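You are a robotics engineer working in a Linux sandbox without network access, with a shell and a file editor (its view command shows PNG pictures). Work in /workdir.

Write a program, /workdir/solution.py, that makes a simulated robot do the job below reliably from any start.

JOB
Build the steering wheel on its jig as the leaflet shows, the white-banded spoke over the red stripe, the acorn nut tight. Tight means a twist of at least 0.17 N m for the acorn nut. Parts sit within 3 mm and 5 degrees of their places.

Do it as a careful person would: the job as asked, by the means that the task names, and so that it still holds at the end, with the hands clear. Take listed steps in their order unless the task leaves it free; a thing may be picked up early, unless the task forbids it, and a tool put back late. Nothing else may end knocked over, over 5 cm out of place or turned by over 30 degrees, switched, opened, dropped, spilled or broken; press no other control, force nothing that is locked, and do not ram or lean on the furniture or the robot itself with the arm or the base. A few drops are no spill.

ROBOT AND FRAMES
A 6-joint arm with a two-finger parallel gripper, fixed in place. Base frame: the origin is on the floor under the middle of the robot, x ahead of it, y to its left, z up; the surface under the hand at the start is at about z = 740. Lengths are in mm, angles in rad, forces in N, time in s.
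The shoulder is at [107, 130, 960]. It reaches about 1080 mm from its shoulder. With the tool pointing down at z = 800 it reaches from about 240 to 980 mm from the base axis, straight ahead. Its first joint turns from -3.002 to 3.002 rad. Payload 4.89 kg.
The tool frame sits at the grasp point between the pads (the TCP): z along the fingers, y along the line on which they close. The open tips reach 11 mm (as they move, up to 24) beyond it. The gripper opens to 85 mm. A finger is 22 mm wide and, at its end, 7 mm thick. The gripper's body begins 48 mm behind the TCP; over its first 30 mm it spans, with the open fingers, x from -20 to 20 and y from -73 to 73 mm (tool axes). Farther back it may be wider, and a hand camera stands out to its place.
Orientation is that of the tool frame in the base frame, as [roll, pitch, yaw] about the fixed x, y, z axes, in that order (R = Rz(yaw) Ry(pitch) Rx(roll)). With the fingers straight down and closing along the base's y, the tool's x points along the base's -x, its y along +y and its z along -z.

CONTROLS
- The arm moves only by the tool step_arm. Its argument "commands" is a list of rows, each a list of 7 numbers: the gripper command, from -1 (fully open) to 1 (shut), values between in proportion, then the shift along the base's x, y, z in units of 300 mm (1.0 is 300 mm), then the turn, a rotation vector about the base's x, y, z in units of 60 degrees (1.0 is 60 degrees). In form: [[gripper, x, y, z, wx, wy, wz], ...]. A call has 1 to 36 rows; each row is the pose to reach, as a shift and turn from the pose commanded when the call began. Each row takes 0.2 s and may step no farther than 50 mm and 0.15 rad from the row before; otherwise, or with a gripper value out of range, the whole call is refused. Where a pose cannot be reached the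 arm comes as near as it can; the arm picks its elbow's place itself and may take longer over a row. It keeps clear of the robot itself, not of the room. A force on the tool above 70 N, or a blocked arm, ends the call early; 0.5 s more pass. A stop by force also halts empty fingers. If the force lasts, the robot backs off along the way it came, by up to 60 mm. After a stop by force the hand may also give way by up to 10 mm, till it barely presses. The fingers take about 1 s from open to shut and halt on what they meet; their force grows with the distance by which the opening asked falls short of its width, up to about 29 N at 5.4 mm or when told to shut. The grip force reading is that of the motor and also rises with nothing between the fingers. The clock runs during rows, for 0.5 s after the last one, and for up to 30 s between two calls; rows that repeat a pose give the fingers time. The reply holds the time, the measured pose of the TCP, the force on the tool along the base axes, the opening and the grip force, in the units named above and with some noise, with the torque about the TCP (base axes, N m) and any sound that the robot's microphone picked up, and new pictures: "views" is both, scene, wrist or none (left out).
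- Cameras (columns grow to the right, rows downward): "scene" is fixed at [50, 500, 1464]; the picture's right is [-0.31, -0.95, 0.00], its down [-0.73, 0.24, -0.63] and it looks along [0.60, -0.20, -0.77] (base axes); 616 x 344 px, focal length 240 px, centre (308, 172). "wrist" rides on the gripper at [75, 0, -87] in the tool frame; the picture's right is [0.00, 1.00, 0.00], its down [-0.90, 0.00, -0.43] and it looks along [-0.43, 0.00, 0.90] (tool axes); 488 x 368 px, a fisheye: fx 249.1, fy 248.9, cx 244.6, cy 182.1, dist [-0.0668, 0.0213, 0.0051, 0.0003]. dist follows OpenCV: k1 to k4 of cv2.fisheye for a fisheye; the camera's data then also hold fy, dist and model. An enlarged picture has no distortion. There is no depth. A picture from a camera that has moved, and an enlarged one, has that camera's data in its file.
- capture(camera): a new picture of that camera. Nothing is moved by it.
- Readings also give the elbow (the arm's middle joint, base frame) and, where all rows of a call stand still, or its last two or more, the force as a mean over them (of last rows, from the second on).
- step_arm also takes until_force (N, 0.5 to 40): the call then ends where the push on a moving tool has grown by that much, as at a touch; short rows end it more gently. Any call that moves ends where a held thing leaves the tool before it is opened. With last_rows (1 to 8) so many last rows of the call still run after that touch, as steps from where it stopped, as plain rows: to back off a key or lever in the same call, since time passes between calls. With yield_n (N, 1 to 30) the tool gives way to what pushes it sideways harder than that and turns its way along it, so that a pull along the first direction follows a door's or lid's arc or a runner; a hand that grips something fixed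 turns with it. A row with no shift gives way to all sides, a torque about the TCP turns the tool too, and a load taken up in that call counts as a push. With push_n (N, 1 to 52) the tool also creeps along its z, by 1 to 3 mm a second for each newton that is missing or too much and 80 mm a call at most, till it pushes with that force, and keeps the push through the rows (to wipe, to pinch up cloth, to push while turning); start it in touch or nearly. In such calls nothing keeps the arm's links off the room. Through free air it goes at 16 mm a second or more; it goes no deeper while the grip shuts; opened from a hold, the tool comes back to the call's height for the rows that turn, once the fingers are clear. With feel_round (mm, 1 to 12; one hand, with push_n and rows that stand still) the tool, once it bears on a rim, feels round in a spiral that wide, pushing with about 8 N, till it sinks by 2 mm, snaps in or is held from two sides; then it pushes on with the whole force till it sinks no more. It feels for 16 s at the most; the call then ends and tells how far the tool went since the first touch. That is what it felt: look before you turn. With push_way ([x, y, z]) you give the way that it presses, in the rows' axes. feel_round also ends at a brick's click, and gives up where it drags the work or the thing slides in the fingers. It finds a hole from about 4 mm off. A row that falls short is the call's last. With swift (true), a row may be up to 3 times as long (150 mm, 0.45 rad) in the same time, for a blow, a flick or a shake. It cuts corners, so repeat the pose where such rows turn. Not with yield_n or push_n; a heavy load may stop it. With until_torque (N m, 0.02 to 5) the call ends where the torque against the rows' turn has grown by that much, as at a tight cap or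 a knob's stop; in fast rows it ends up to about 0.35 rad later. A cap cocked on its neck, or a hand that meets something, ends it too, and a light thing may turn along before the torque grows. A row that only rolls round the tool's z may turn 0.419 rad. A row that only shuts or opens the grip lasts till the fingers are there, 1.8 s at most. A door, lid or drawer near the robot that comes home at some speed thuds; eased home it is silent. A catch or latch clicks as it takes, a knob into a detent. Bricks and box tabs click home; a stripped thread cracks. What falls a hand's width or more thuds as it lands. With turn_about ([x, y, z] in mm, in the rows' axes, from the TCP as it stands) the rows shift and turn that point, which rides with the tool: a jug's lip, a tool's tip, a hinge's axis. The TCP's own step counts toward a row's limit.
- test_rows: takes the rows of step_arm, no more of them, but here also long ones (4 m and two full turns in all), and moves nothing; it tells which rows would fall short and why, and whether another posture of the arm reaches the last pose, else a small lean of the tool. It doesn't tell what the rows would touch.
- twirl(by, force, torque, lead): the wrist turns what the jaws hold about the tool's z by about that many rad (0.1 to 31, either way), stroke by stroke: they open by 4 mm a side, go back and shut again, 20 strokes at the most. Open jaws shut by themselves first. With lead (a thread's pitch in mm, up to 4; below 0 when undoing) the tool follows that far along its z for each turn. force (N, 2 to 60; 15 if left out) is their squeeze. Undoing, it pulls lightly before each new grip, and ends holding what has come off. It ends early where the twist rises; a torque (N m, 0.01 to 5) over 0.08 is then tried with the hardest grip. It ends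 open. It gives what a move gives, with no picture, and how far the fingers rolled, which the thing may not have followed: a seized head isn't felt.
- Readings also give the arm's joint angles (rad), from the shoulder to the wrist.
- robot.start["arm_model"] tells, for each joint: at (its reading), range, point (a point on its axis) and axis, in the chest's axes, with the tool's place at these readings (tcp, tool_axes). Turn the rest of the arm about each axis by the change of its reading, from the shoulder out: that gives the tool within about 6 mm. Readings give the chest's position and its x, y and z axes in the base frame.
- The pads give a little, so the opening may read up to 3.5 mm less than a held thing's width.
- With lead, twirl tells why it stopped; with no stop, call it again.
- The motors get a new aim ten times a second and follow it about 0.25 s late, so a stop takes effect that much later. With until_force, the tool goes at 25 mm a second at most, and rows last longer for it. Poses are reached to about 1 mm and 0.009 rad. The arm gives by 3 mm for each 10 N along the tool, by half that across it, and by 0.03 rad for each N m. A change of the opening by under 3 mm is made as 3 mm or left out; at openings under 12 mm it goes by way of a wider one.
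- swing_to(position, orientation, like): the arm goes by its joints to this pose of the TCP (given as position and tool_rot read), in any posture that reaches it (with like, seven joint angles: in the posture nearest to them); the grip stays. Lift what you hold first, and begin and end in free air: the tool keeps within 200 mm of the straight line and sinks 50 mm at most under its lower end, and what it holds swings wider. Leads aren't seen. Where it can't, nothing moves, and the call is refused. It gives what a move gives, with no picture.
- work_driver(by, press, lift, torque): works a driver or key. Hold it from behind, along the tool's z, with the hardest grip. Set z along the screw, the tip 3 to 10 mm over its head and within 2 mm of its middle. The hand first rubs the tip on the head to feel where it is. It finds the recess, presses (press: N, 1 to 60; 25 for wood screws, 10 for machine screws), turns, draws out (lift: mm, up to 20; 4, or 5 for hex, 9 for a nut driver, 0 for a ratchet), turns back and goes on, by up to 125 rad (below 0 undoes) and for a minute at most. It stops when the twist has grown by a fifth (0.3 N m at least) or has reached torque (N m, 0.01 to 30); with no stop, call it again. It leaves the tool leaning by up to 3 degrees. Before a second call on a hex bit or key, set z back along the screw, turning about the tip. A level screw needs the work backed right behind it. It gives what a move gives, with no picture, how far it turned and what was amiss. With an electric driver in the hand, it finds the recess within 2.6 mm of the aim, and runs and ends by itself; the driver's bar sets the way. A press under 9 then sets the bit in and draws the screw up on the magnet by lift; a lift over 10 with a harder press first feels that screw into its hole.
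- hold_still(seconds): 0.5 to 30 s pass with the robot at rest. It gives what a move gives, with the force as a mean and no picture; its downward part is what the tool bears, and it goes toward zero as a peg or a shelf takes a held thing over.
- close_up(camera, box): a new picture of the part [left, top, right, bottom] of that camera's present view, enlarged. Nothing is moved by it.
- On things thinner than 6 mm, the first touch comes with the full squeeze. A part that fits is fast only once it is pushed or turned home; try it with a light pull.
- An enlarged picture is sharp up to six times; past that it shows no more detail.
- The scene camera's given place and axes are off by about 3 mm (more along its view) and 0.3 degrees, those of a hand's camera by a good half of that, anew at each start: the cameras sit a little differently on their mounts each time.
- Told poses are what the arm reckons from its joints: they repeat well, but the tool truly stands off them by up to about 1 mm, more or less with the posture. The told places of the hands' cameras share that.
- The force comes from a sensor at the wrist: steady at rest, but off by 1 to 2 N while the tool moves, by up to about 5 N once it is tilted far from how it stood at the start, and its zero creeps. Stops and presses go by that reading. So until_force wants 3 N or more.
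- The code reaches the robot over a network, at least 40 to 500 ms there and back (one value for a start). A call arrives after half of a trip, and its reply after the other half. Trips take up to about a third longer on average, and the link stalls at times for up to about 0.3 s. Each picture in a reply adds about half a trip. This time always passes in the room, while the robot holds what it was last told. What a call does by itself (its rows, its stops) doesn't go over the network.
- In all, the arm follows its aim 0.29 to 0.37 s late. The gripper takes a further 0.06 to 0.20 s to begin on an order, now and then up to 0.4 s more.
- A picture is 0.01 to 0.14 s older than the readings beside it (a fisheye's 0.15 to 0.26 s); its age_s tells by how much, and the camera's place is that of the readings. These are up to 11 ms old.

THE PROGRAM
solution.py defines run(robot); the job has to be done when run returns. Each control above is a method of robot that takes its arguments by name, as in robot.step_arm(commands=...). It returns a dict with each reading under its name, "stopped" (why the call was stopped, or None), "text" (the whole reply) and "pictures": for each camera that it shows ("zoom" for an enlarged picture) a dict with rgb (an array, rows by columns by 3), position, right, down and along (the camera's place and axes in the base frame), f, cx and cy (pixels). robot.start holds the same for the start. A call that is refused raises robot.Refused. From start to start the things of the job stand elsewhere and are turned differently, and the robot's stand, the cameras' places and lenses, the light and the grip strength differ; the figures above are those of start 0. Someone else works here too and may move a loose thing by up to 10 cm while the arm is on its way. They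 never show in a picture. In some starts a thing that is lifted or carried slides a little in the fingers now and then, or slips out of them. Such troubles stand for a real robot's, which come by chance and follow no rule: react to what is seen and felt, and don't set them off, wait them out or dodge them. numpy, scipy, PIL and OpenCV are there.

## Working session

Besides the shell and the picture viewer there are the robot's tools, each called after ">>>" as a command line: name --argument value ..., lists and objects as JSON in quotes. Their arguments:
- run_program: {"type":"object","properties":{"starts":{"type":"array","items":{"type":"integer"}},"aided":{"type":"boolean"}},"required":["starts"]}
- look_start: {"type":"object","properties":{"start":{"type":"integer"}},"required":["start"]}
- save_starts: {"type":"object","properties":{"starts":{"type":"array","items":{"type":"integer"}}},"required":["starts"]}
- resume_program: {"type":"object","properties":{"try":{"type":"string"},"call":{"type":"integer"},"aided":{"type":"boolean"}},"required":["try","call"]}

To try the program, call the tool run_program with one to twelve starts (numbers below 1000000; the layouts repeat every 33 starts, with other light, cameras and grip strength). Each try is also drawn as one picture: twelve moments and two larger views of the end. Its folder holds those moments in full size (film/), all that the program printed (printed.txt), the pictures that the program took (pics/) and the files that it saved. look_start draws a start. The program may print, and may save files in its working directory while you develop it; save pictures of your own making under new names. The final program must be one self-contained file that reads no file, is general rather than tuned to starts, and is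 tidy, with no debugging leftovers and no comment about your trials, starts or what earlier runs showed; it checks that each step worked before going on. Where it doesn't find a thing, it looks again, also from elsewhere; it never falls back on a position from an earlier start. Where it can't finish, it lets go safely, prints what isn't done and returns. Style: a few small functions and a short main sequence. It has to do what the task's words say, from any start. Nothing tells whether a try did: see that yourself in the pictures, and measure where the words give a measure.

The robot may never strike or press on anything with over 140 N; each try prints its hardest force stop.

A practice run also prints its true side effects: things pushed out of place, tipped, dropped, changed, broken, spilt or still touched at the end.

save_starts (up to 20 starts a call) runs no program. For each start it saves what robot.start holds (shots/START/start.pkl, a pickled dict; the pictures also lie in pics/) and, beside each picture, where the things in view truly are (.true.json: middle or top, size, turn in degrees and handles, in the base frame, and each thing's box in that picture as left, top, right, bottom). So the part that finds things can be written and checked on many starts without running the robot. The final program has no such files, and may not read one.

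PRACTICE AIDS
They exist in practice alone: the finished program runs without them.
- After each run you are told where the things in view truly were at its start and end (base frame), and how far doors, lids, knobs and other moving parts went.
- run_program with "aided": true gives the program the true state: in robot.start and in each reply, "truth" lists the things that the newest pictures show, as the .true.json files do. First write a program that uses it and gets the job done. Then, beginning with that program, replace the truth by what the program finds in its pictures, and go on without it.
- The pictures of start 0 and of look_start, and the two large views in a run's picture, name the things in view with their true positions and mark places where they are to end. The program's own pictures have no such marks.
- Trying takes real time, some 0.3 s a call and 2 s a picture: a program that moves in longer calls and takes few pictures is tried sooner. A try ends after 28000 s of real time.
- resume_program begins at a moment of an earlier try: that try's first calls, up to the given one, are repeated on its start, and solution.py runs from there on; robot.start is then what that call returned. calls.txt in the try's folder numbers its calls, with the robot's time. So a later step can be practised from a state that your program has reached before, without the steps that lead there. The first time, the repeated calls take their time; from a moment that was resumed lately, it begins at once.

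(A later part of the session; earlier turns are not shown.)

>>> run_program --starts '[20,21,22,23,24,25,26,27,28,29]'

```text
start 20: the program ran to its end; ended at 936 s after 400 calls; force stops 0; side effects: none; picture: runs/043_start20/film.png
truly, at the start (base frame, mm): king spoke middle [511.0, 481.0, 749.0], turned 134.0 degrees; wheel spoke middle [207.0, 436.0, 749.0], turned 144.0 degrees; wheel spoke middle [302.0, 507.0, 749.0], turned 129.0 degrees; wheel spoke middle [385.0, 655.0, 749.0], turned -45.0 degrees; wheel spoke middle [218.0, 326.0, 749.0], turned -59.0 degrees; wheel spoke middle [405.0, 388.0, 749.0], turned -137.0 degrees; rim felloe middle [623.0, 47.0, 749.0], turned 48.0 degrees; rim felloe middle [698.0, -143.0, 749.0], turned 36.0 degrees; rim felloe middle [761.0, 151.0, 749.0], turned 42.0 degrees; rim felloe middle [838.0, -99.0, 749.0], turned 75.0 degrees; rim felloe middle [699.0, 72.0, 749.0], turned 41.0 degrees; rim felloe middle [927.0, 103.0, 749.0], turned -136.0 degrees; hub plate middle [798.0, 242.0, 748.0], turned -136.0 degrees; acorn nut middle [963.0, 166.0, 753.0], turned -128.0 degrees
truly, at the end (base frame, mm): king spoke middle [620.0, 337.0, 769.0], turned 45.0 degrees; wheel spoke middle [573.0, 162.0, 769.0], turned -75.0 degrees; wheel spoke middle [444.0, 291.0, 769.0], turned 165.0 degrees; wheel spoke middle [647.0, 236.0, 769.0], turned -15.0 degrees; wheel spoke middle [472.0, 189.0, 769.0], turned -135.0 degrees; wheel spoke middle [519.0, 364.0, 769.0], turned 105.0 degrees; rim felloe middle [442.0, 291.0, 778.0], turned 165.0 degrees; rim felloe middle [574.0, 159.0, 778.0], turned -75.0 degrees; rim felloe middle [518.0, 367.0, 778.0], turned 105.0 degrees; rim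 felloe middle [649.0, 236.0, 778.0], turned -15.0 degrees; rim felloe middle [622.0, 339.0, 778.0], turned 44.0 degrees; rim felloe middle [469.0, 187.0, 778.0], turned -135.0 degrees; hub plate middle [546.0, 263.0, 785.0], turned -136.0 degrees; acorn nut middle [546.0, 263.0, 806.0], turned -45.0 degrees

start 21: the program ran to its end; ended at 1098 s after 405 calls; force stops 0; side effects: none; picture: runs/043_start21/film.png
truly, at the start (base frame, mm): king spoke middle [371.0, 482.0, 749.0], turned 122.0 degrees; wheel spoke middle [597.0, 470.0, 749.0], turned -8.0 degrees; wheel spoke middle [488.0, 452.0, 749.0], turned 135.0 degrees; wheel spoke middle [496.0, 272.0, 749.0], turned 25.0 degrees; wheel spoke middle [296.0, 333.0, 749.0], turned -76.0 degrees; wheel spoke middle [348.0, 413.0, 749.0], turned 129.0 degrees; rim felloe middle [707.0, -21.0, 749.0], turned 37.0 degrees; rim felloe middle [899.0, -255.0, 749.0], turned 41.0 degrees; rim felloe middle [821.0, 326.0, 749.0], turned -126.0 degrees; rim felloe middle [958.0, -199.0, 749.0], turned 49.0 degrees; rim felloe middle [1101.0, 78.0, 749.0], turned 67.0 degrees; rim felloe middle [1040.0, -5.0, 749.0], turned -125.0 degrees; hub plate middle [887.0, 52.0, 748.0], turned 53.0 degrees; acorn nut middle [841.0, -24.0, 753.0], turned -136.0 degrees
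truly, at the end (base frame, mm): king spoke middle [761.0, 266.0, 769.0], turned 45.0 degrees; wheel spoke middle [613.0, 118.0, 769.0], turned -135.0 degrees; wheel spoke middle [586.0, 220.0, 769.0], turned 165.0 degrees; wheel spoke middle [661.0, 293.0, 769.0], turned 105.0 degrees; wheel spoke middle [788.0, 165.0, 769.0], turned -15.0 degrees; wheel spoke middle [714.0, 91.0, 769.0], turned -75.0 degrees; rim felloe middle [763.0, 268.0, 778.0], turned 45.0 degrees; rim felloe middle [612.0, 116.0, 778.0], turned -135.0 degrees; rim felloe middle [660.0, 297.0, 778.0], turned 105.0 degrees; rim felloe middle [584.0, 220.0, 778.0], turned 165.0 degrees; rim felloe middle [791.0, 164.0, 778.0], turned -15.0 degrees; rim felloe middle [715.0, 89.0, 778.0], turned -75.0 degrees; hub plate middle [688.0, 192.0, 785.0], turned 59.0 degrees; acorn nut middle [687.0, 192.0, 806.0], turned -170.0 degrees

start 22: the program ran to its end; ended at 992 s after 403 calls; force stops 0; side effects: none; picture: runs/043_start22/film.png
truly, at the start (base frame, mm): king spoke middle [382.0, 328.0, 749.0], turned 154.0 degrees; wheel spoke middle [380.0, 430.0, 749.0], turned 133.0 degrees; wheel spoke middle [433.0, 446.0, 749.0], turned 138.0 degrees; wheel spoke middle [353.0, 255.0, 749.0], turned 138.0 degrees; wheel spoke middle [408.0, 137.0, 749.0], turned -41.0 degrees; wheel spoke middle [525.0, 498.0, 749.0], turned 137.0 degrees; rim felloe middle [627.0, -27.0, 749.0], turned 146.0 degrees; rim felloe middle [908.0, -132.0, 749.0], turned 98.0 degrees; rim felloe middle [872.0, 146.0, 749.0], turned -56.0 degrees; rim felloe middle [936.0, 77.0, 749.0], turned 136.0 degrees; rim felloe middle [762.0, 296.0, 749.0], turned -168.0 degrees; rim felloe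 middle [784.0, 13.0, 749.0], turned 137.0 degrees; hub plate middle [1043.0, 44.0, 748.0], turned 33.0 degrees; acorn nut middle [800.0, 196.0, 753.0], turned 36.0 degrees
truly, at the end (base frame, mm): king spoke middle [691.0, 267.0, 769.0], turned 45.0 degrees; wheel spoke middle [718.0, 165.0, 769.0], turned -15.0 degrees; wheel spoke middle [542.0, 118.0, 769.0], turned -135.0 degrees; wheel spoke middle [515.0, 220.0, 769.0], turned 165.0 degrees; wheel spoke middle [590.0, 294.0, 769.0], turned 105.0 degrees; wheel spoke middle [644.0, 91.0, 769.0], turned -75.0 degrees; rim felloe middle [541.0, 116.0, 778.0], turned -135.0 degrees; rim felloe middle [721.0, 165.0, 778.0], turned -15.0 degrees; rim felloe middle [693.0, 269.0, 778.0], turned 45.0 degrees; rim felloe middle [644.0, 89.0, 778.0], turned -75.0 degrees; rim felloe middle [513.0, 220.0, 778.0], turned 165.0 degrees; rim felloe middle [589.0, 297.0, 778.0], turned 105.0 degrees; hub plate middle [617.0, 193.0, 785.0], turned -111.0 degrees; acorn nut middle [617.0, 192.0, 806.0], turned 6.0 degrees

start 23: the program ran to its end; ended at 919 s after 378 calls; force stops 0; side effects: none; picture: runs/043_start23/film.png
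truly, at the start (base frame, mm): king spoke middle [472.0, 452.0, 749.0], turned 128.0 degrees; wheel spoke middle [345.0, 356.0, 749.0], turned -63.0 degrees; wheel spoke middle [584.0, 411.0, 749.0], turned 134.0 degrees; wheel spoke middle [390.0, 629.0, 749.0], turned 61.0 degrees; wheel spoke middle [175.0, 446.0, 749.0], turned -82.0 degrees; wheel spoke middle [358.0, 139.0, 749.0], turned 127.0 degrees; rim felloe middle [537.0, 0.0, 749.0], turned -77.0 degrees; rim felloe middle [720.0, -268.0, 749.0], turned -166.0 degrees; rim felloe middle [665.0, -99.0, 749.0], turned -93.0 degrees; rim felloe middle [844.0, -151.0, 749.0], turned -103.0 degrees; rim felloe middle [949.0, -37.0, 749.0], turned -80.0 degrees; rim felloe middle [710.0, 23.0, 749.0], turned -146.0 degrees; hub plate middle [787.0, 134.0, 748.0], turned -64.0 degrees; acorn nut middle [906.0, -255.0, 753.0], turned 0.0 degrees
truly, at the end (base frame, mm): king spoke middle [619.0, 267.0, 769.0], turned 45.0 degrees; wheel spoke middle [472.0, 118.0, 769.0], turned -135.0 degrees; wheel spoke middle [444.0, 220.0, 769.0], turned 165.0 degrees; wheel spoke middle [647.0, 166.0, 769.0], turned -15.0 degrees; wheel spoke middle [573.0, 91.0, 769.0], turned -75.0 degrees; wheel spoke middle [519.0, 293.0, 769.0], turned 105.0 degrees; rim felloe middle [519.0, 296.0, 778.0], turned 105.0 degrees; rim felloe middle [650.0, 165.0, 778.0], turned -15.0 degrees; rim felloe middle [442.0, 220.0, 778.0], turned 166.0 degrees; rim felloe middle [470.0, 116.0, 778.0], turned -135.0 degrees; rim felloe middle [573.0, 89.0, 778.0], turned -75.0 degrees; rim felloe middle [622.0, 269.0, 778.0], turned 45.0 degrees; hub plate middle [546.0, 192.0, 785.0], turned -58.0 degrees; acorn nut middle [546.0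, 192.0, 806.0], turned 11.0 degrees

start 24: the program ran to its end; ended at 1146 s after 478 calls; force stops 0; side effects: none; picture: runs/043_start24/film.png
truly, at the start (base frame, mm): king spoke middle [288.0, 421.0, 749.0], turned 142.0 degrees; wheel spoke middle [344.0, 460.0, 749.0], turned 134.0 degrees; wheel spoke middle [443.0, 592.0, 749.0], turned -170.0 degrees; wheel spoke middle [629.0, 494.0, 749.0], turned 26.0 degrees; wheel spoke middle [412.0, 229.0, 749.0], turned -44.0 degrees; wheel spoke middle [166.0, 451.0, 749.0], turned -53.0 degrees; rim felloe middle [511.0, 82.0, 749.0], turned -128.0 degrees; rim felloe middle [740.0, -91.0, 749.0], turned -138.0 degrees; rim felloe middle [658.0, 81.0, 749.0], turned -120.0 degrees; rim felloe middle [797.0, -48.0, 749.0], turned 43.0 degrees; rim felloe middle [795.0, 96.0, 749.0], turned -120.0 degrees; rim felloe middle [951.0, 3.0, 749.0], turned -122.0 degrees; hub plate middle [807.0, 269.0, 748.0], turned 34.0 degrees; acorn nut middle [935.0, 134.0, 753.0], turned 79.0 degrees
truly, at the end (base frame, mm): king spoke middle [656.0, 373.0, 769.0], turned 45.0 degrees; wheel spoke middle [507.0, 224.0, 769.0], turned -135.0 degrees; wheel spoke middle [609.0, 197.0, 769.0], turned -75.0 degrees; wheel spoke middle [554.0, 400.0, 769.0], turned 105.0 degrees; wheel spoke middle [481.0, 326.0, 769.0], turned 165.0 degrees; wheel spoke middle [682.0, 271.0, 769.0], turned -15.0 degrees; rim felloe middle [658.0, 375.0, 778.0], turned 45.0 degrees; rim felloe middle [610.0, 195.0, 778.0], turned -75.0 degrees; rim felloe middle [553.0, 402.0, 778.0], turned 104.0 degrees; rim felloe middle [505.0, 223.0, 778.0], turned -135.0 degrees; rim felloe middle [477.0, 326.0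, 778.0], turned 165.0 degrees; rim felloe middle [685.0, 270.0, 778.0], turned -14.0 degrees; hub plate middle [581.0, 299.0, 785.0], turned 37.0 degrees; acorn nut middle [581.0, 299.0, 806.0], turned 81.0 degrees
Mishap: the felloe is not in the fingers.
Mishap: the arm was stopped on its way: stopped in row 16: the held thing left the tool; the commanded pose is now the measured one.

start 25: the program ran to its end; ended at 1523 s after 602 calls; force stops 0; side effects: none; picture: runs/043_start25/film.png
truly, at the start (base frame, mm): king spoke middle [435.0, 468.0, 749.0], turned 102.0 degrees; wheel spoke middle [498.0, 216.0, 749.0], turned -71.0 degrees; wheel spoke middle [470.0, 598.0, 749.0], turned 141.0 degrees; wheel spoke middle [594.0, 633.0, 749.0], turned 133.0 degrees; wheel spoke middle [229.0, 482.0, 749.0], turned -58.0 degrees; wheel spoke middle [343.0, 448.0, 749.0], turned 135.0 degrees; rim felloe middle [677.0, 49.0, 749.0], turned 24.0 degrees; rim felloe middle [907.0, -147.0, 749.0], turned -81.0 degrees; rim felloe middle [787.0, 59.0, 749.0], turned 45.0 degrees; rim felloe middle [1064.0, 195.0, 749.0], turned -33.0 degrees; rim felloe middle [932.0, 182.0, 749.0], turned -39.0 degrees; rim felloe middle [968.0, 7.0, 749.0], turned -177.0 degrees; hub plate middle [850.0, 297.0, 748.0], turned 52.0 degrees; acorn nut middle [1063.0, 56.0, 753.0], turned 146.0 degrees
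truly, at the end (base frame, mm): king spoke middle [726.0, 373.0, 769.0], turned 45.0 degrees; wheel spoke middle [625.0, 400.0, 769.0], turned 105.0 degrees; wheel spoke middle [578.0, 225.0, 769.0], turned -135.0 degrees; wheel spoke middle [679.0, 197.0, 769.0], turned -75.0 degrees; wheel spoke middle [753.0, 271.0, 769.0], turned -15.0 degrees; wheel spoke middle [550.0, 326.0, 769.0], turned 165.0 degrees; rim felloe middle [727.0, 375.0, 778.0], turned 45.0 degrees; rim felloe middle [680.0, 195.0, 778.0], turned -75.0 degrees; rim felloe middle [624.0, 402.0, 778.0], turned 105.0 degrees; rim felloe middle [756.0, 271.0, 778.0], turned -15.0 degrees; rim felloe middle [548.0, 326.0, 778.0], turned 165.0 degrees; rim felloe middle [576.0, 222.0, 778.0], turned -136.0 degrees; hub plate middle [652.0, 298.0, 785.0], turned 52.0 degrees; acorn nut middle [652.0, 298.0, 806.0], turned 79.0 degrees
Mishap: the felloe does not sit in the fingers as it should.
Mishap: the arm was stopped on its way: stopped in row 26: the held thing left the tool; the commanded pose is now the measured one.

start 26: the program ran to its end; ended at 1134 s after 412 calls; force stops 0; side effects: none; picture: runs/043_start26/film.png
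truly, at the start (base frame, mm): king spoke middle [312.0, 480.0, 749.0], turned 135.0 degrees; wheel spoke middle [282.0, 593.0, 749.0], turned 146.0 degrees; wheel spoke middle [447.0, 578.0, 749.0], turned 126.0 degrees; wheel spoke middle [501.0, 680.0, 749.0], turned 179.0 degrees; wheel spoke middle [306.0, 306.0, 749.0], turned 126.0 degrees; wheel spoke middle [312.0, 387.0, 749.0], turned 134.0 degrees; rim felloe middle [563.0, 58.0, 749.0], turned -135.0 degrees; rim felloe middle [1011.0, 121.0, 749.0], turned -157.0 degrees; rim felloe middle [722.0, 58.0, 749.0], turned 49.0 degrees; rim felloe middle [876.0, -100.0, 749.0], turned 54.0 degrees; rim felloe middle [795.0, 118.0, 749.0], turned 56.0 degrees; rim felloe middle [942.0, 4.0, 749.0], turned 74.0 degrees; hub plate middle [875.0, 194.0, 748.0], turned 37.0 degrees; acorn nut middle [771.0, -92.0, 753.0], turned -58.0 degrees
truly, at the end (base frame, mm): king spoke middle [691.0, 338.0, 769.0], turned 45.0 degrees; wheel spoke middle [644.0, 162.0, 769.0], turned -75.0 degrees; wheel spoke middle [543.0, 189.0, 769.0], turned -135.0 degrees; wheel spoke middle [718.0, 236.0, 769.0], turned -15.0 degrees; wheel spoke middle [515.0, 290.0, 769.0], turned 165.0 degrees; wheel spoke middle [590.0, 365.0, 769.0], turned 105.0 degrees; rim felloe middle [589.0, 367.0, 778.0], turned 105.0 degrees; rim felloe middle [720.0, 236.0, 778.0], turned -15.0 degrees; rim felloe middle [644.0, 160.0, 778.0], turned -75.0 degrees; rim felloe middle [541.0, 187.0, 778.0], turned -135.0 degrees; rim felloe middle [692.0, 338.0, 778.0], turned 45.0 degrees; rim felloe middle [513.0, 291.0, 778.0], turned 165.0 degrees; hub plate middle [617.0, 263.0, 785.0], turned 35.0 degrees; acorn nut middle [617.0, 263.0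, 806.0], turned -104.0 degrees

start 27: the program ran to its end; ended at 998 s after 405 calls; force stops 0; side effects: none; picture: runs/043_start27/film.png
truly, at the start (base frame, mm): king spoke middle [440.0, 359.0, 749.0], turned 136.0 degrees; wheel spoke middle [607.0, 450.0, 749.0], turned 164.0 degrees; wheel spoke middle [581.0, 629.0, 749.0], turned -37.0 degrees; wheel spoke middle [451.0, 550.0, 749.0], turned -146.0 degrees; wheel spoke middle [349.0, 343.0, 749.0], turned 123.0 degrees; wheel spoke middle [507.0, 167.0, 749.0], turned 132.0 degrees; rim felloe middle [707.0, 41.0, 749.0], turned -144.0 degrees; rim felloe middle [934.0, -228.0, 749.0], turned -133.0 degrees; rim felloe middle [827.0, 33.0, 749.0], turned 50.0 degrees; rim felloe middle [1043.0, 47.0, 749.0], turned -100.0 degrees; rim felloe middle [875.0, 94.0, 749.0], turned 45.0 degrees; rim felloe middle [980.0, -111.0, 749.0], turned 164.0 degrees; hub plate middle [925.0, 205.0, 748.0], turned -130.0 degrees; acorn nut middle [1017.0, 178.0, 753.0], turned 42.0 degrees
truly, at the end (base frame, mm): king spoke middle [761.0, 338.0, 769.0], turned 45.0 degrees; wheel spoke middle [660.0, 364.0, 769.0], turned 105.0 degrees; wheel spoke middle [715.0, 162.0, 769.0], turned -75.0 degrees; wheel spoke middle [789.0, 236.0, 769.0], turned -15.0 degrees; wheel spoke middle [613.0, 189.0, 769.0], turned -135.0 degrees; wheel spoke middle [585.0, 290.0, 769.0], turned 165.0 degrees; rim felloe middle [763.0, 339.0, 778.0], turned 46.0 degrees; rim felloe middle [611.0, 187.0, 778.0], turned -135.0 degrees; rim felloe middle [584.0, 291.0, 778.0], turned 165.0 degrees; rim felloe middle [716.0, 159.0, 778.0], turned -75.0 degrees; rim felloe middle [659.0, 367.0,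 778.0], turned 105.0 degrees; rim felloe middle [791.0, 236.0, 778.0], turned -15.0 degrees; hub plate middle [687.0, 263.0, 785.0], turned -133.0 degrees; acorn nut middle [687.0, 263.0, 806.0], turned -171.0 degrees

start 28: the program ran to its end; ended at 937 s after 399 calls; force stops 0; side effects: none; picture: runs/043_start28/film.png
truly, at the start (base frame, mm): king spoke middle [484.0, 360.0, 749.0], turned -134.0 degrees; wheel spoke middle [508.0, 560.0, 749.0], turned 137.0 degrees; wheel spoke middle [419.0, 578.0, 749.0], turned 135.0 degrees; wheel spoke middle [608.0, 622.0, 749.0], turned 79.0 degrees; wheel spoke middle [322.0, 381.0, 749.0], turned 156.0 degrees; wheel spoke middle [426.0, 472.0, 749.0], turned 136.0 degrees; rim felloe middle [672.0, 59.0, 749.0], turned 21.0 degrees; rim felloe middle [903.0, -182.0, 749.0], turned -109.0 degrees; rim felloe middle [490.0, 227.0, 749.0], turned 24.0 degrees; rim felloe middle [875.0, -9.0, 749.0], turned -150.0 degrees; rim felloe middle [786.0, 113.0, 749.0], turned -128.0 degrees; rim felloe middle [1028.0, 120.0, 749.0], turned 115.0 degrees; hub plate middle [916.0, 273.0, 748.0], turned -142.0 degrees; acorn nut middle [745.0, -86.0, 753.0], turned 127.0 degrees
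truly, at the end (base frame, mm): king spoke middle [726.0, 372.0, 769.0], turned 45.0 degrees; wheel spoke middle [552.0, 325.0, 769.0], turned 165.0 degrees; wheel spoke middle [753.0, 271.0, 769.0], turned -15.0 degrees; wheel spoke middle [577.0, 224.0, 769.0], turned -135.0 degrees; wheel spoke middle [680.0, 197.0, 769.0], turned -75.0 degrees; wheel spoke middle [625.0, 399.0, 769.0], turned 105.0 degrees; rim felloe middle [625.0, 403.0, 778.0], turned 105.0 degrees; rim felloe middle [680.0, 195.0, 778.0], turned -75.0 degrees; rim felloe middle [549.0, 326.0, 778.0], turned 165.0 degrees; rim felloe middle [576.0, 223.0, 778.0], turned -134.0 degrees; rim felloe middle [728.0, 374.0, 778.0], turned 45.0 degrees; rim felloe middle [755.0, 271.0, 778.0], turned -15.0 degrees; hub plate middle [651.0, 299.0, 785.0], turned -142.0 degrees; acorn nut middle [652.0, 299.0, 806.0], turned 78.0 degrees

start 29: the program ran to its end; ended at 1416 s after 537 calls; force stops 0; side effects: none; picture: runs/043_start29/film.png
truly, at the start (base frame, mm): king spoke middle [403.0, 449.0, 749.0], turned 130.0 degrees; wheel spoke middle [379.0, 538.0, 749.0], turned 136.0 degrees; wheel spoke middle [449.0, 550.0, 749.0], turned 150.0 degrees; wheel spoke middle [576.0, 610.0, 749.0], turned 122.0 degrees; wheel spoke middle [350.0, 371.0, 749.0], turned 125.0 degrees; wheel spoke middle [342.0, 448.0, 749.0], turned 135.0 degrees; rim felloe middle [649.0, 71.0, 749.0], turned -137.0 degrees; rim felloe middle [879.0, -90.0, 749.0], turned 113.0 degrees; rim felloe middle [788.0, -28.0, 749.0], turned 118.0 degrees; rim felloe middle [1086.0, 126.0, 749.0], turned 37.0 degrees; rim felloe middle [859.0, 133.0, 749.0], turned -126.0 degrees; rim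 felloe middle [982.0, 27.0, 749.0], turned 42.0 degrees; hub plate middle [939.0, 199.0, 748.0], turned 57.0 degrees; acorn nut middle [792.0, 214.0, 753.0], turned 60.0 degrees
truly, at the end (base frame, mm): king spoke middle [726.0, 372.0, 769.0], turned 45.0 degrees; wheel spoke middle [679.0, 197.0, 769.0], turned -75.0 degrees; wheel spoke middle [625.0, 399.0, 769.0], turned 105.0 degrees; wheel spoke middle [754.0, 271.0, 769.0], turned -15.0 degrees; wheel spoke middle [550.0, 326.0, 769.0], turned 165.0 degrees; wheel spoke middle [577.0, 224.0, 769.0], turned -135.0 degrees; rim felloe middle [728.0, 374.0, 778.0], turned 45.0 degrees; rim felloe middle [680.0, 195.0, 778.0], turned -75.0 degrees; rim felloe middle [549.0, 327.0, 778.0], turned 165.0 degrees; rim felloe middle [755.0, 271.0, 778.0], turned -15.0 degrees; rim felloe middle [624.0, 402.0, 778.0], turned 106.0 degrees; rim felloe middle [576.0, 222.0, 778.0], turned -135.0 degrees; hub plate middle [652.0, 298.0, 785.0], turned 58.0 degrees; acorn nut middle [652.0, 299.0, 806.0], turned 76.0 degrees
Mishap: the arm was stopped on its way: stopped in row 12: the held thing left the tool; the commanded pose is now the measured one.
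Mishap: the arm was stopped on its way: stopped in row 8: the held thing left the tool; the commanded pose is now the measured one.
Mishap: the felloe is not in the fingers.
Mishap: the acorn nut is not in the fingers.
```

```bash
cd /workdir && cmp solution.py runs/043_start20/solution.py && echo same; ls runs/043_start20 runs/043_start20/film; tail -12 runs/043_start20/calls.txt; python - <<'E'
import cv2,glob,numpy as np
ims=[]
for s in range(20,30):
    fs=sorted(glob.glob(f'runs/043_start{s}/pics/*_wrist.png'),key=lambda f:int(f.split('/')[-1].split('_')[0]))
    im=cv2.resize(cv2.imread(fs[-1])[0:240,124:364],None,fx=1.35,fy=1.35,interpolation=cv2.INTER_CUBIC); cv2.putText(im,str(s),(5,20),0,.7,(0,255,255),2); ims.append(im)
cv2.imwrite('m.png',np.vstack([np.hstack(ims[:5]),np.hstack(ims[5:])]))
E
```

```text
same
runs/043_start20:
calls.txt
film
film.png
pics
printed.txt
solution.py

runs/043_start20/film:
00_0s.png
01_34s.png
02_77s.png
03_107s.png
04_163s.png
05_202s.png
06_294s.png
07_371s.png
08_517s.png
09_643s.png
10_886s.png
11_936s.png
389 750.2 s capture
390 756.3 s step_arm
391 822.7 s twirl
392 886.1 s twirl
393 921.8 s twirl
394 924.1 s step_arm
395 926.1 s step_arm
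396 928.2 s step_arm
397 929.5 s step_arm
398 931.6 s step_arm
399 935.8 s step_arm
400 935.9 s capture
```

View /workdir/m.png

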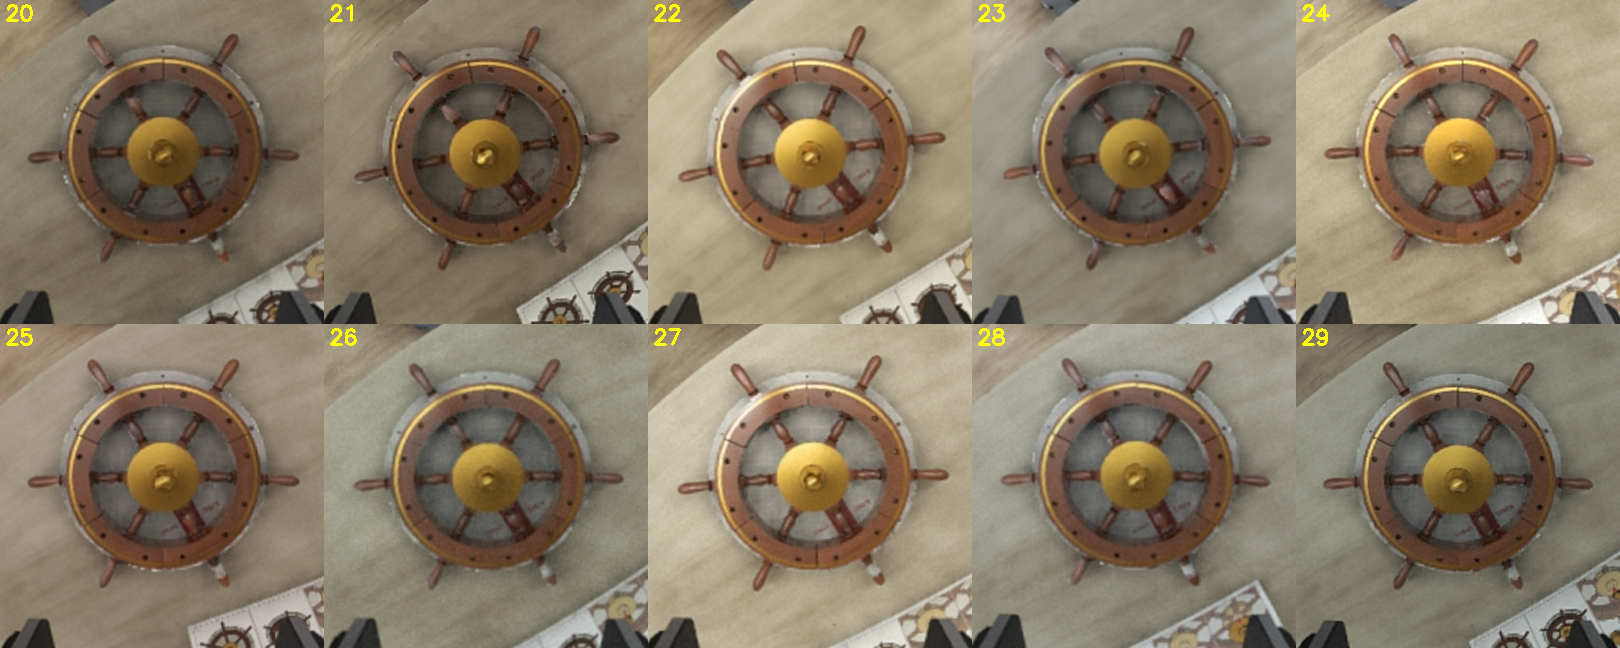

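>>> run_program --starts '[30,31,32]'

```text
start 30: the program ran to its end; ended at 998 s after 425 calls; force stops 0; side effects: none; picture: runs/044_start30/film.png
truly, at the start (base frame, mm): king spoke middle [484.0, 338.0, 749.0], turned -131.0 degrees; wheel spoke middle [466.0, 490.0, 749.0], turned 114.0 degrees; wheel spoke middle [702.0, 511.0, 749.0], turned -29.0 degrees; wheel spoke middle [565.0, 642.0, 749.0], turned 132.0 degrees; wheel spoke middle [287.0, 430.0, 749.0], turned -52.0 degrees; wheel spoke middle [353.0, 483.0, 749.0], turned -35.0 degrees; rim felloe middle [710.0, 20.0, 749.0], turned 69.0 degrees; rim felloe middle [855.0, -113.0, 749.0], turned 58.0 degrees; rim felloe middle [807.0, 85.0, 749.0], turned -118.0 degrees; rim felloe middle [965.0, -100.0, 749.0], turned 52.0 degrees; rim felloe middle [873.0, 257.0, 749.0], turned -21.0 degrees; rim felloe middle [986.0, -10.0, 749.0], turned 51.0 degrees; hub plate middle [988.0, 189.0, 748.0], turned 163.0 degrees
truly, at the end (base frame, mm): king spoke middle [762.0, 338.0, 769.0], turned 45.0 degrees; wheel spoke middle [586.0, 291.0, 769.0], turned 165.0 degrees; wheel spoke middle [660.0, 364.0, 769.0], turned 105.0 degrees; wheel spoke middle [714.0, 162.0, 769.0], turned -75.0 degrees; wheel spoke middle [789.0, 236.0, 769.0], turned -15.0 degrees; wheel spoke middle [613.0, 189.0, 769.0], turned -135.0 degrees; rim felloe middle [763.0, 340.0, 778.0], turned 45.0 degrees; rim felloe middle [715.0, 160.0, 778.0], turned -75.0 degrees; rim felloe middle [583.0, 292.0, 778.0], turned 165.0 degrees; rim felloe middle [791.0, 236.0, 778.0], turned -15.0 degrees; rim felloe middle [659.0, 366.0, 778.0], turned 105.0 degrees; rim felloe middle [611.0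, 187.0, 778.0], turned -136.0 degrees; hub plate middle [687.0, 263.0, 785.0], turned 24.0 degrees; acorn nut middle [687.0, 263.0, 806.0], turned 135.0 degrees
Mishap: the arm was stopped on its way: stopped in row 8: the held thing left the tool; the commanded pose is now the measured one.

start 31: the program ran to its end; ended at 917 s after 371 calls; force stops 0; side effects: none; picture: runs/044_start31/film.png
truly, at the start (base frame, mm): king spoke middle [367.0, 359.0, 749.0], turned 152.0 degrees; wheel spoke middle [498.0, 706.0, 749.0], turned -5.0 degrees; wheel spoke middle [600.0, 489.0, 749.0], turned 16.0 degrees; wheel spoke middle [431.0, 546.0, 749.0], turned 152.0 degrees; wheel spoke middle [266.0, 347.0, 749.0], turned 132.0 degrees; wheel spoke middle [289.0, 543.0, 749.0], turned 108.0 degrees; rim felloe middle [898.0, -192.0, 749.0], turned 82.0 degrees; rim felloe middle [734.0, 47.0, 749.0], turned -151.0 degrees; rim felloe middle [530.0, 80.0, 749.0], turned -107.0 degrees; rim felloe middle [908.0, 82.0, 749.0], turned 29.0 degrees; rim felloe middle [995.0, 233.0, 749.0], turned 41.0 degrees; rim felloe middle [888.0, -31.0, 749.0], turned 39.0 degrees; hub plate middle [828.0, 277.0, 748.0], turned 114.0 degrees; acorn nut middle [816.0, 146.0, 753.0], turned 73.0 degrees
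truly, at the end (base frame, mm): king spoke middle [691.0, 338.0, 769.0], turned 45.0 degrees; wheel spoke middle [718.0, 236.0, 769.0], turned -15.0 degrees; wheel spoke middle [590.0, 364.0, 769.0], turned 105.0 degrees; wheel spoke middle [515.0, 290.0, 769.0], turned 165.0 degrees; wheel spoke middle [543.0, 189.0, 769.0], turned -135.0 degrees; wheel spoke middle [644.0, 161.0, 769.0], turned -75.0 degrees; rim felloe middle [645.0, 159.0, 778.0], turned -74.0 degrees; rim felloe middle [589.0, 367.0, 778.0], turned 106.0 degrees; rim felloe middle [693.0, 339.0, 778.0], turned 46.0 degrees; rim felloe middle [513.0, 290.0, 778.0], turned 165.0 degrees; rim felloe middle [721.0, 235.0, 778.0], turned -15.0 degrees; rim felloe middle [541.0, 187.0, 778.0], turned -135.0 degrees; hub plate middle [617.0, 263.0, 785.0], turned 110.0 degrees; acorn nut middle [617.0, 263.0, 806.0], turned 13.0 degrees

start 32: the program ran to its end; ended at 930 s after 400 calls; force stops 0; side effects: none; picture: runs/044_start32/film.png
truly, at the start (base frame, mm): king spoke middle [405.0, 588.0, 749.0], turned 131.0 degrees; wheel spoke middle [350.0, 413.0, 749.0], turned 141.0 degrees; wheel spoke middle [550.0, 538.0, 749.0], turned -58.0 degrees; wheel spoke middle [719.0, 615.0, 749.0], turned 45.0 degrees; wheel spoke middle [500.0, 306.0, 749.0], turned -78.0 degrees; wheel spoke middle [360.0, 509.0, 749.0], turned 155.0 degrees; rim felloe middle [742.0, 102.0, 749.0], turned 43.0 degrees; rim felloe middle [933.0, -139.0, 749.0], turned -131.0 degrees; rim felloe middle [868.0, 16.0, 749.0], turned 43.0 degrees; rim felloe middle [1020.0, 175.0, 749.0], turned 7.0 degrees; rim felloe middle [846.0, 163.0, 749.0], turned 49.0 degrees; rim felloe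 middle [976.0, 2.0, 749.0], turned 44.0 degrees; hub plate middle [912.0, 320.0, 748.0], turned 159.0 degrees; acorn nut middle [739.0, 4.0, 753.0], turned -112.0 degrees
truly, at the end (base frame, mm): king spoke middle [762.0, 408.0, 769.0], turned 45.0 degrees; wheel spoke middle [714.0, 233.0, 769.0], turned -75.0 degrees; wheel spoke middle [661.0, 434.0, 769.0], turned 105.0 degrees; wheel spoke middle [613.0, 259.0, 769.0], turned -135.0 degrees; wheel spoke middle [586.0, 361.0, 769.0], turned 165.0 degrees; wheel spoke middle [789.0, 306.0, 769.0], turned -15.0 degrees; rim felloe middle [660.0, 437.0, 778.0], turned 105.0 degrees; rim felloe middle [715.0, 231.0, 778.0], turned -75.0 degrees; rim felloe middle [583.0, 362.0, 778.0], turned 165.0 degrees; rim felloe middle [791.0, 305.0, 778.0], turned -15.0 degrees; rim felloe middle [763.0, 410.0, 778.0], turned 45.0 degrees; rim felloe middle [612.0, 258.0, 778.0], turned -134.0 degrees; hub plate middle [688.0, 334.0, 785.0], turned 162.0 degrees; acorn nut middle [687.0, 334.0, 806.0], turned -166.0 degrees
```

```bash
cd /workdir; cmp solution.py runs/044_start32/solution.py && echo "solution.py is the file that was tried"; grep -c "Not done" runs/04[34]_start*/printed.txt | grep -v ":0"; grep Mishap runs/04[34]_start*/printed.txt | sed -E 's/printed.txt//; s/stopped in row [0-9]+: //' | cut -c1-110; python - <<'E'
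import cv2,glob,numpy as np
ims=[]
for s in range(30,33):
    fs=sorted(glob.glob(f'runs/044_start{s}/pics/*_wrist.png'),key=lambda f:int(f.split('/')[-1].split('_')[0]))
    im=cv2.resize(cv2.imread(fs[-1])[0:240,124:364],None,fx=1.7,fy=1.7,interpolation=cv2.INTER_CUBIC); cv2.putText(im,str(s),(5,20),0,.7,(0,255,255),2); ims.append(im)
cv2.imwrite('m.png',np.hstack(ims))
E
```

```text
solution.py is the file that was tried
runs/043_start24/:Mishap: the felloe is not in the fingers.
runs/043_start24/:Mishap: the arm was stopped on its way: the held thing left the tool; the commanded pose is 
runs/043_start25/:Mishap: the felloe does not sit in the fingers as it should.
runs/043_start25/:Mishap: the arm was stopped on its way: the held thing left the tool; the commanded pose is 
runs/043_start29/:Mishap: the arm was stopped on its way: the held thing left the tool; the commanded pose is 
runs/043_start29/:Mishap: the arm was stopped on its way: the held thing left the tool; the commanded pose is 
runs/043_start29/:Mishap: the felloe is not in the fingers.
runs/043_start29/:Mishap: the acorn nut is not in the fingers.
runs/044_start30/:Mishap: the arm was stopped on its way: the held thing left the tool; the commanded pose is 
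```

View /workdir/m.png

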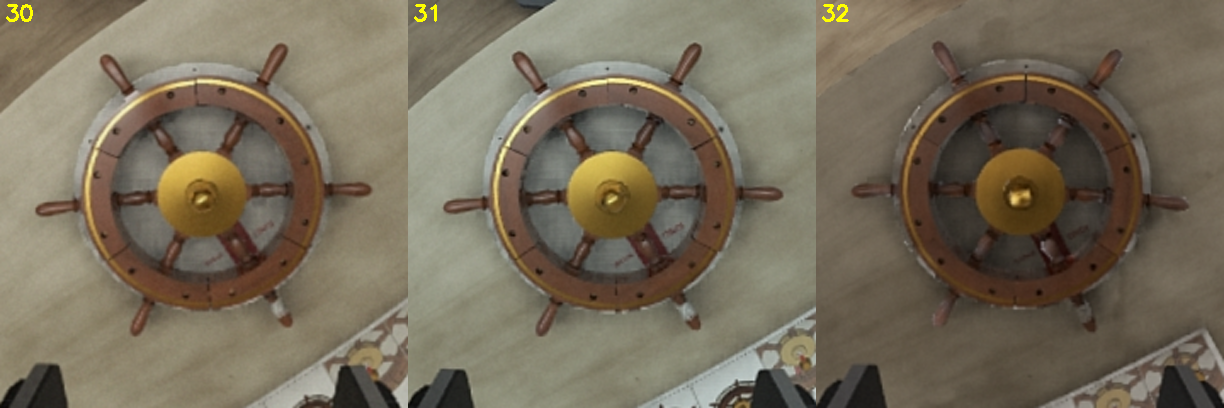

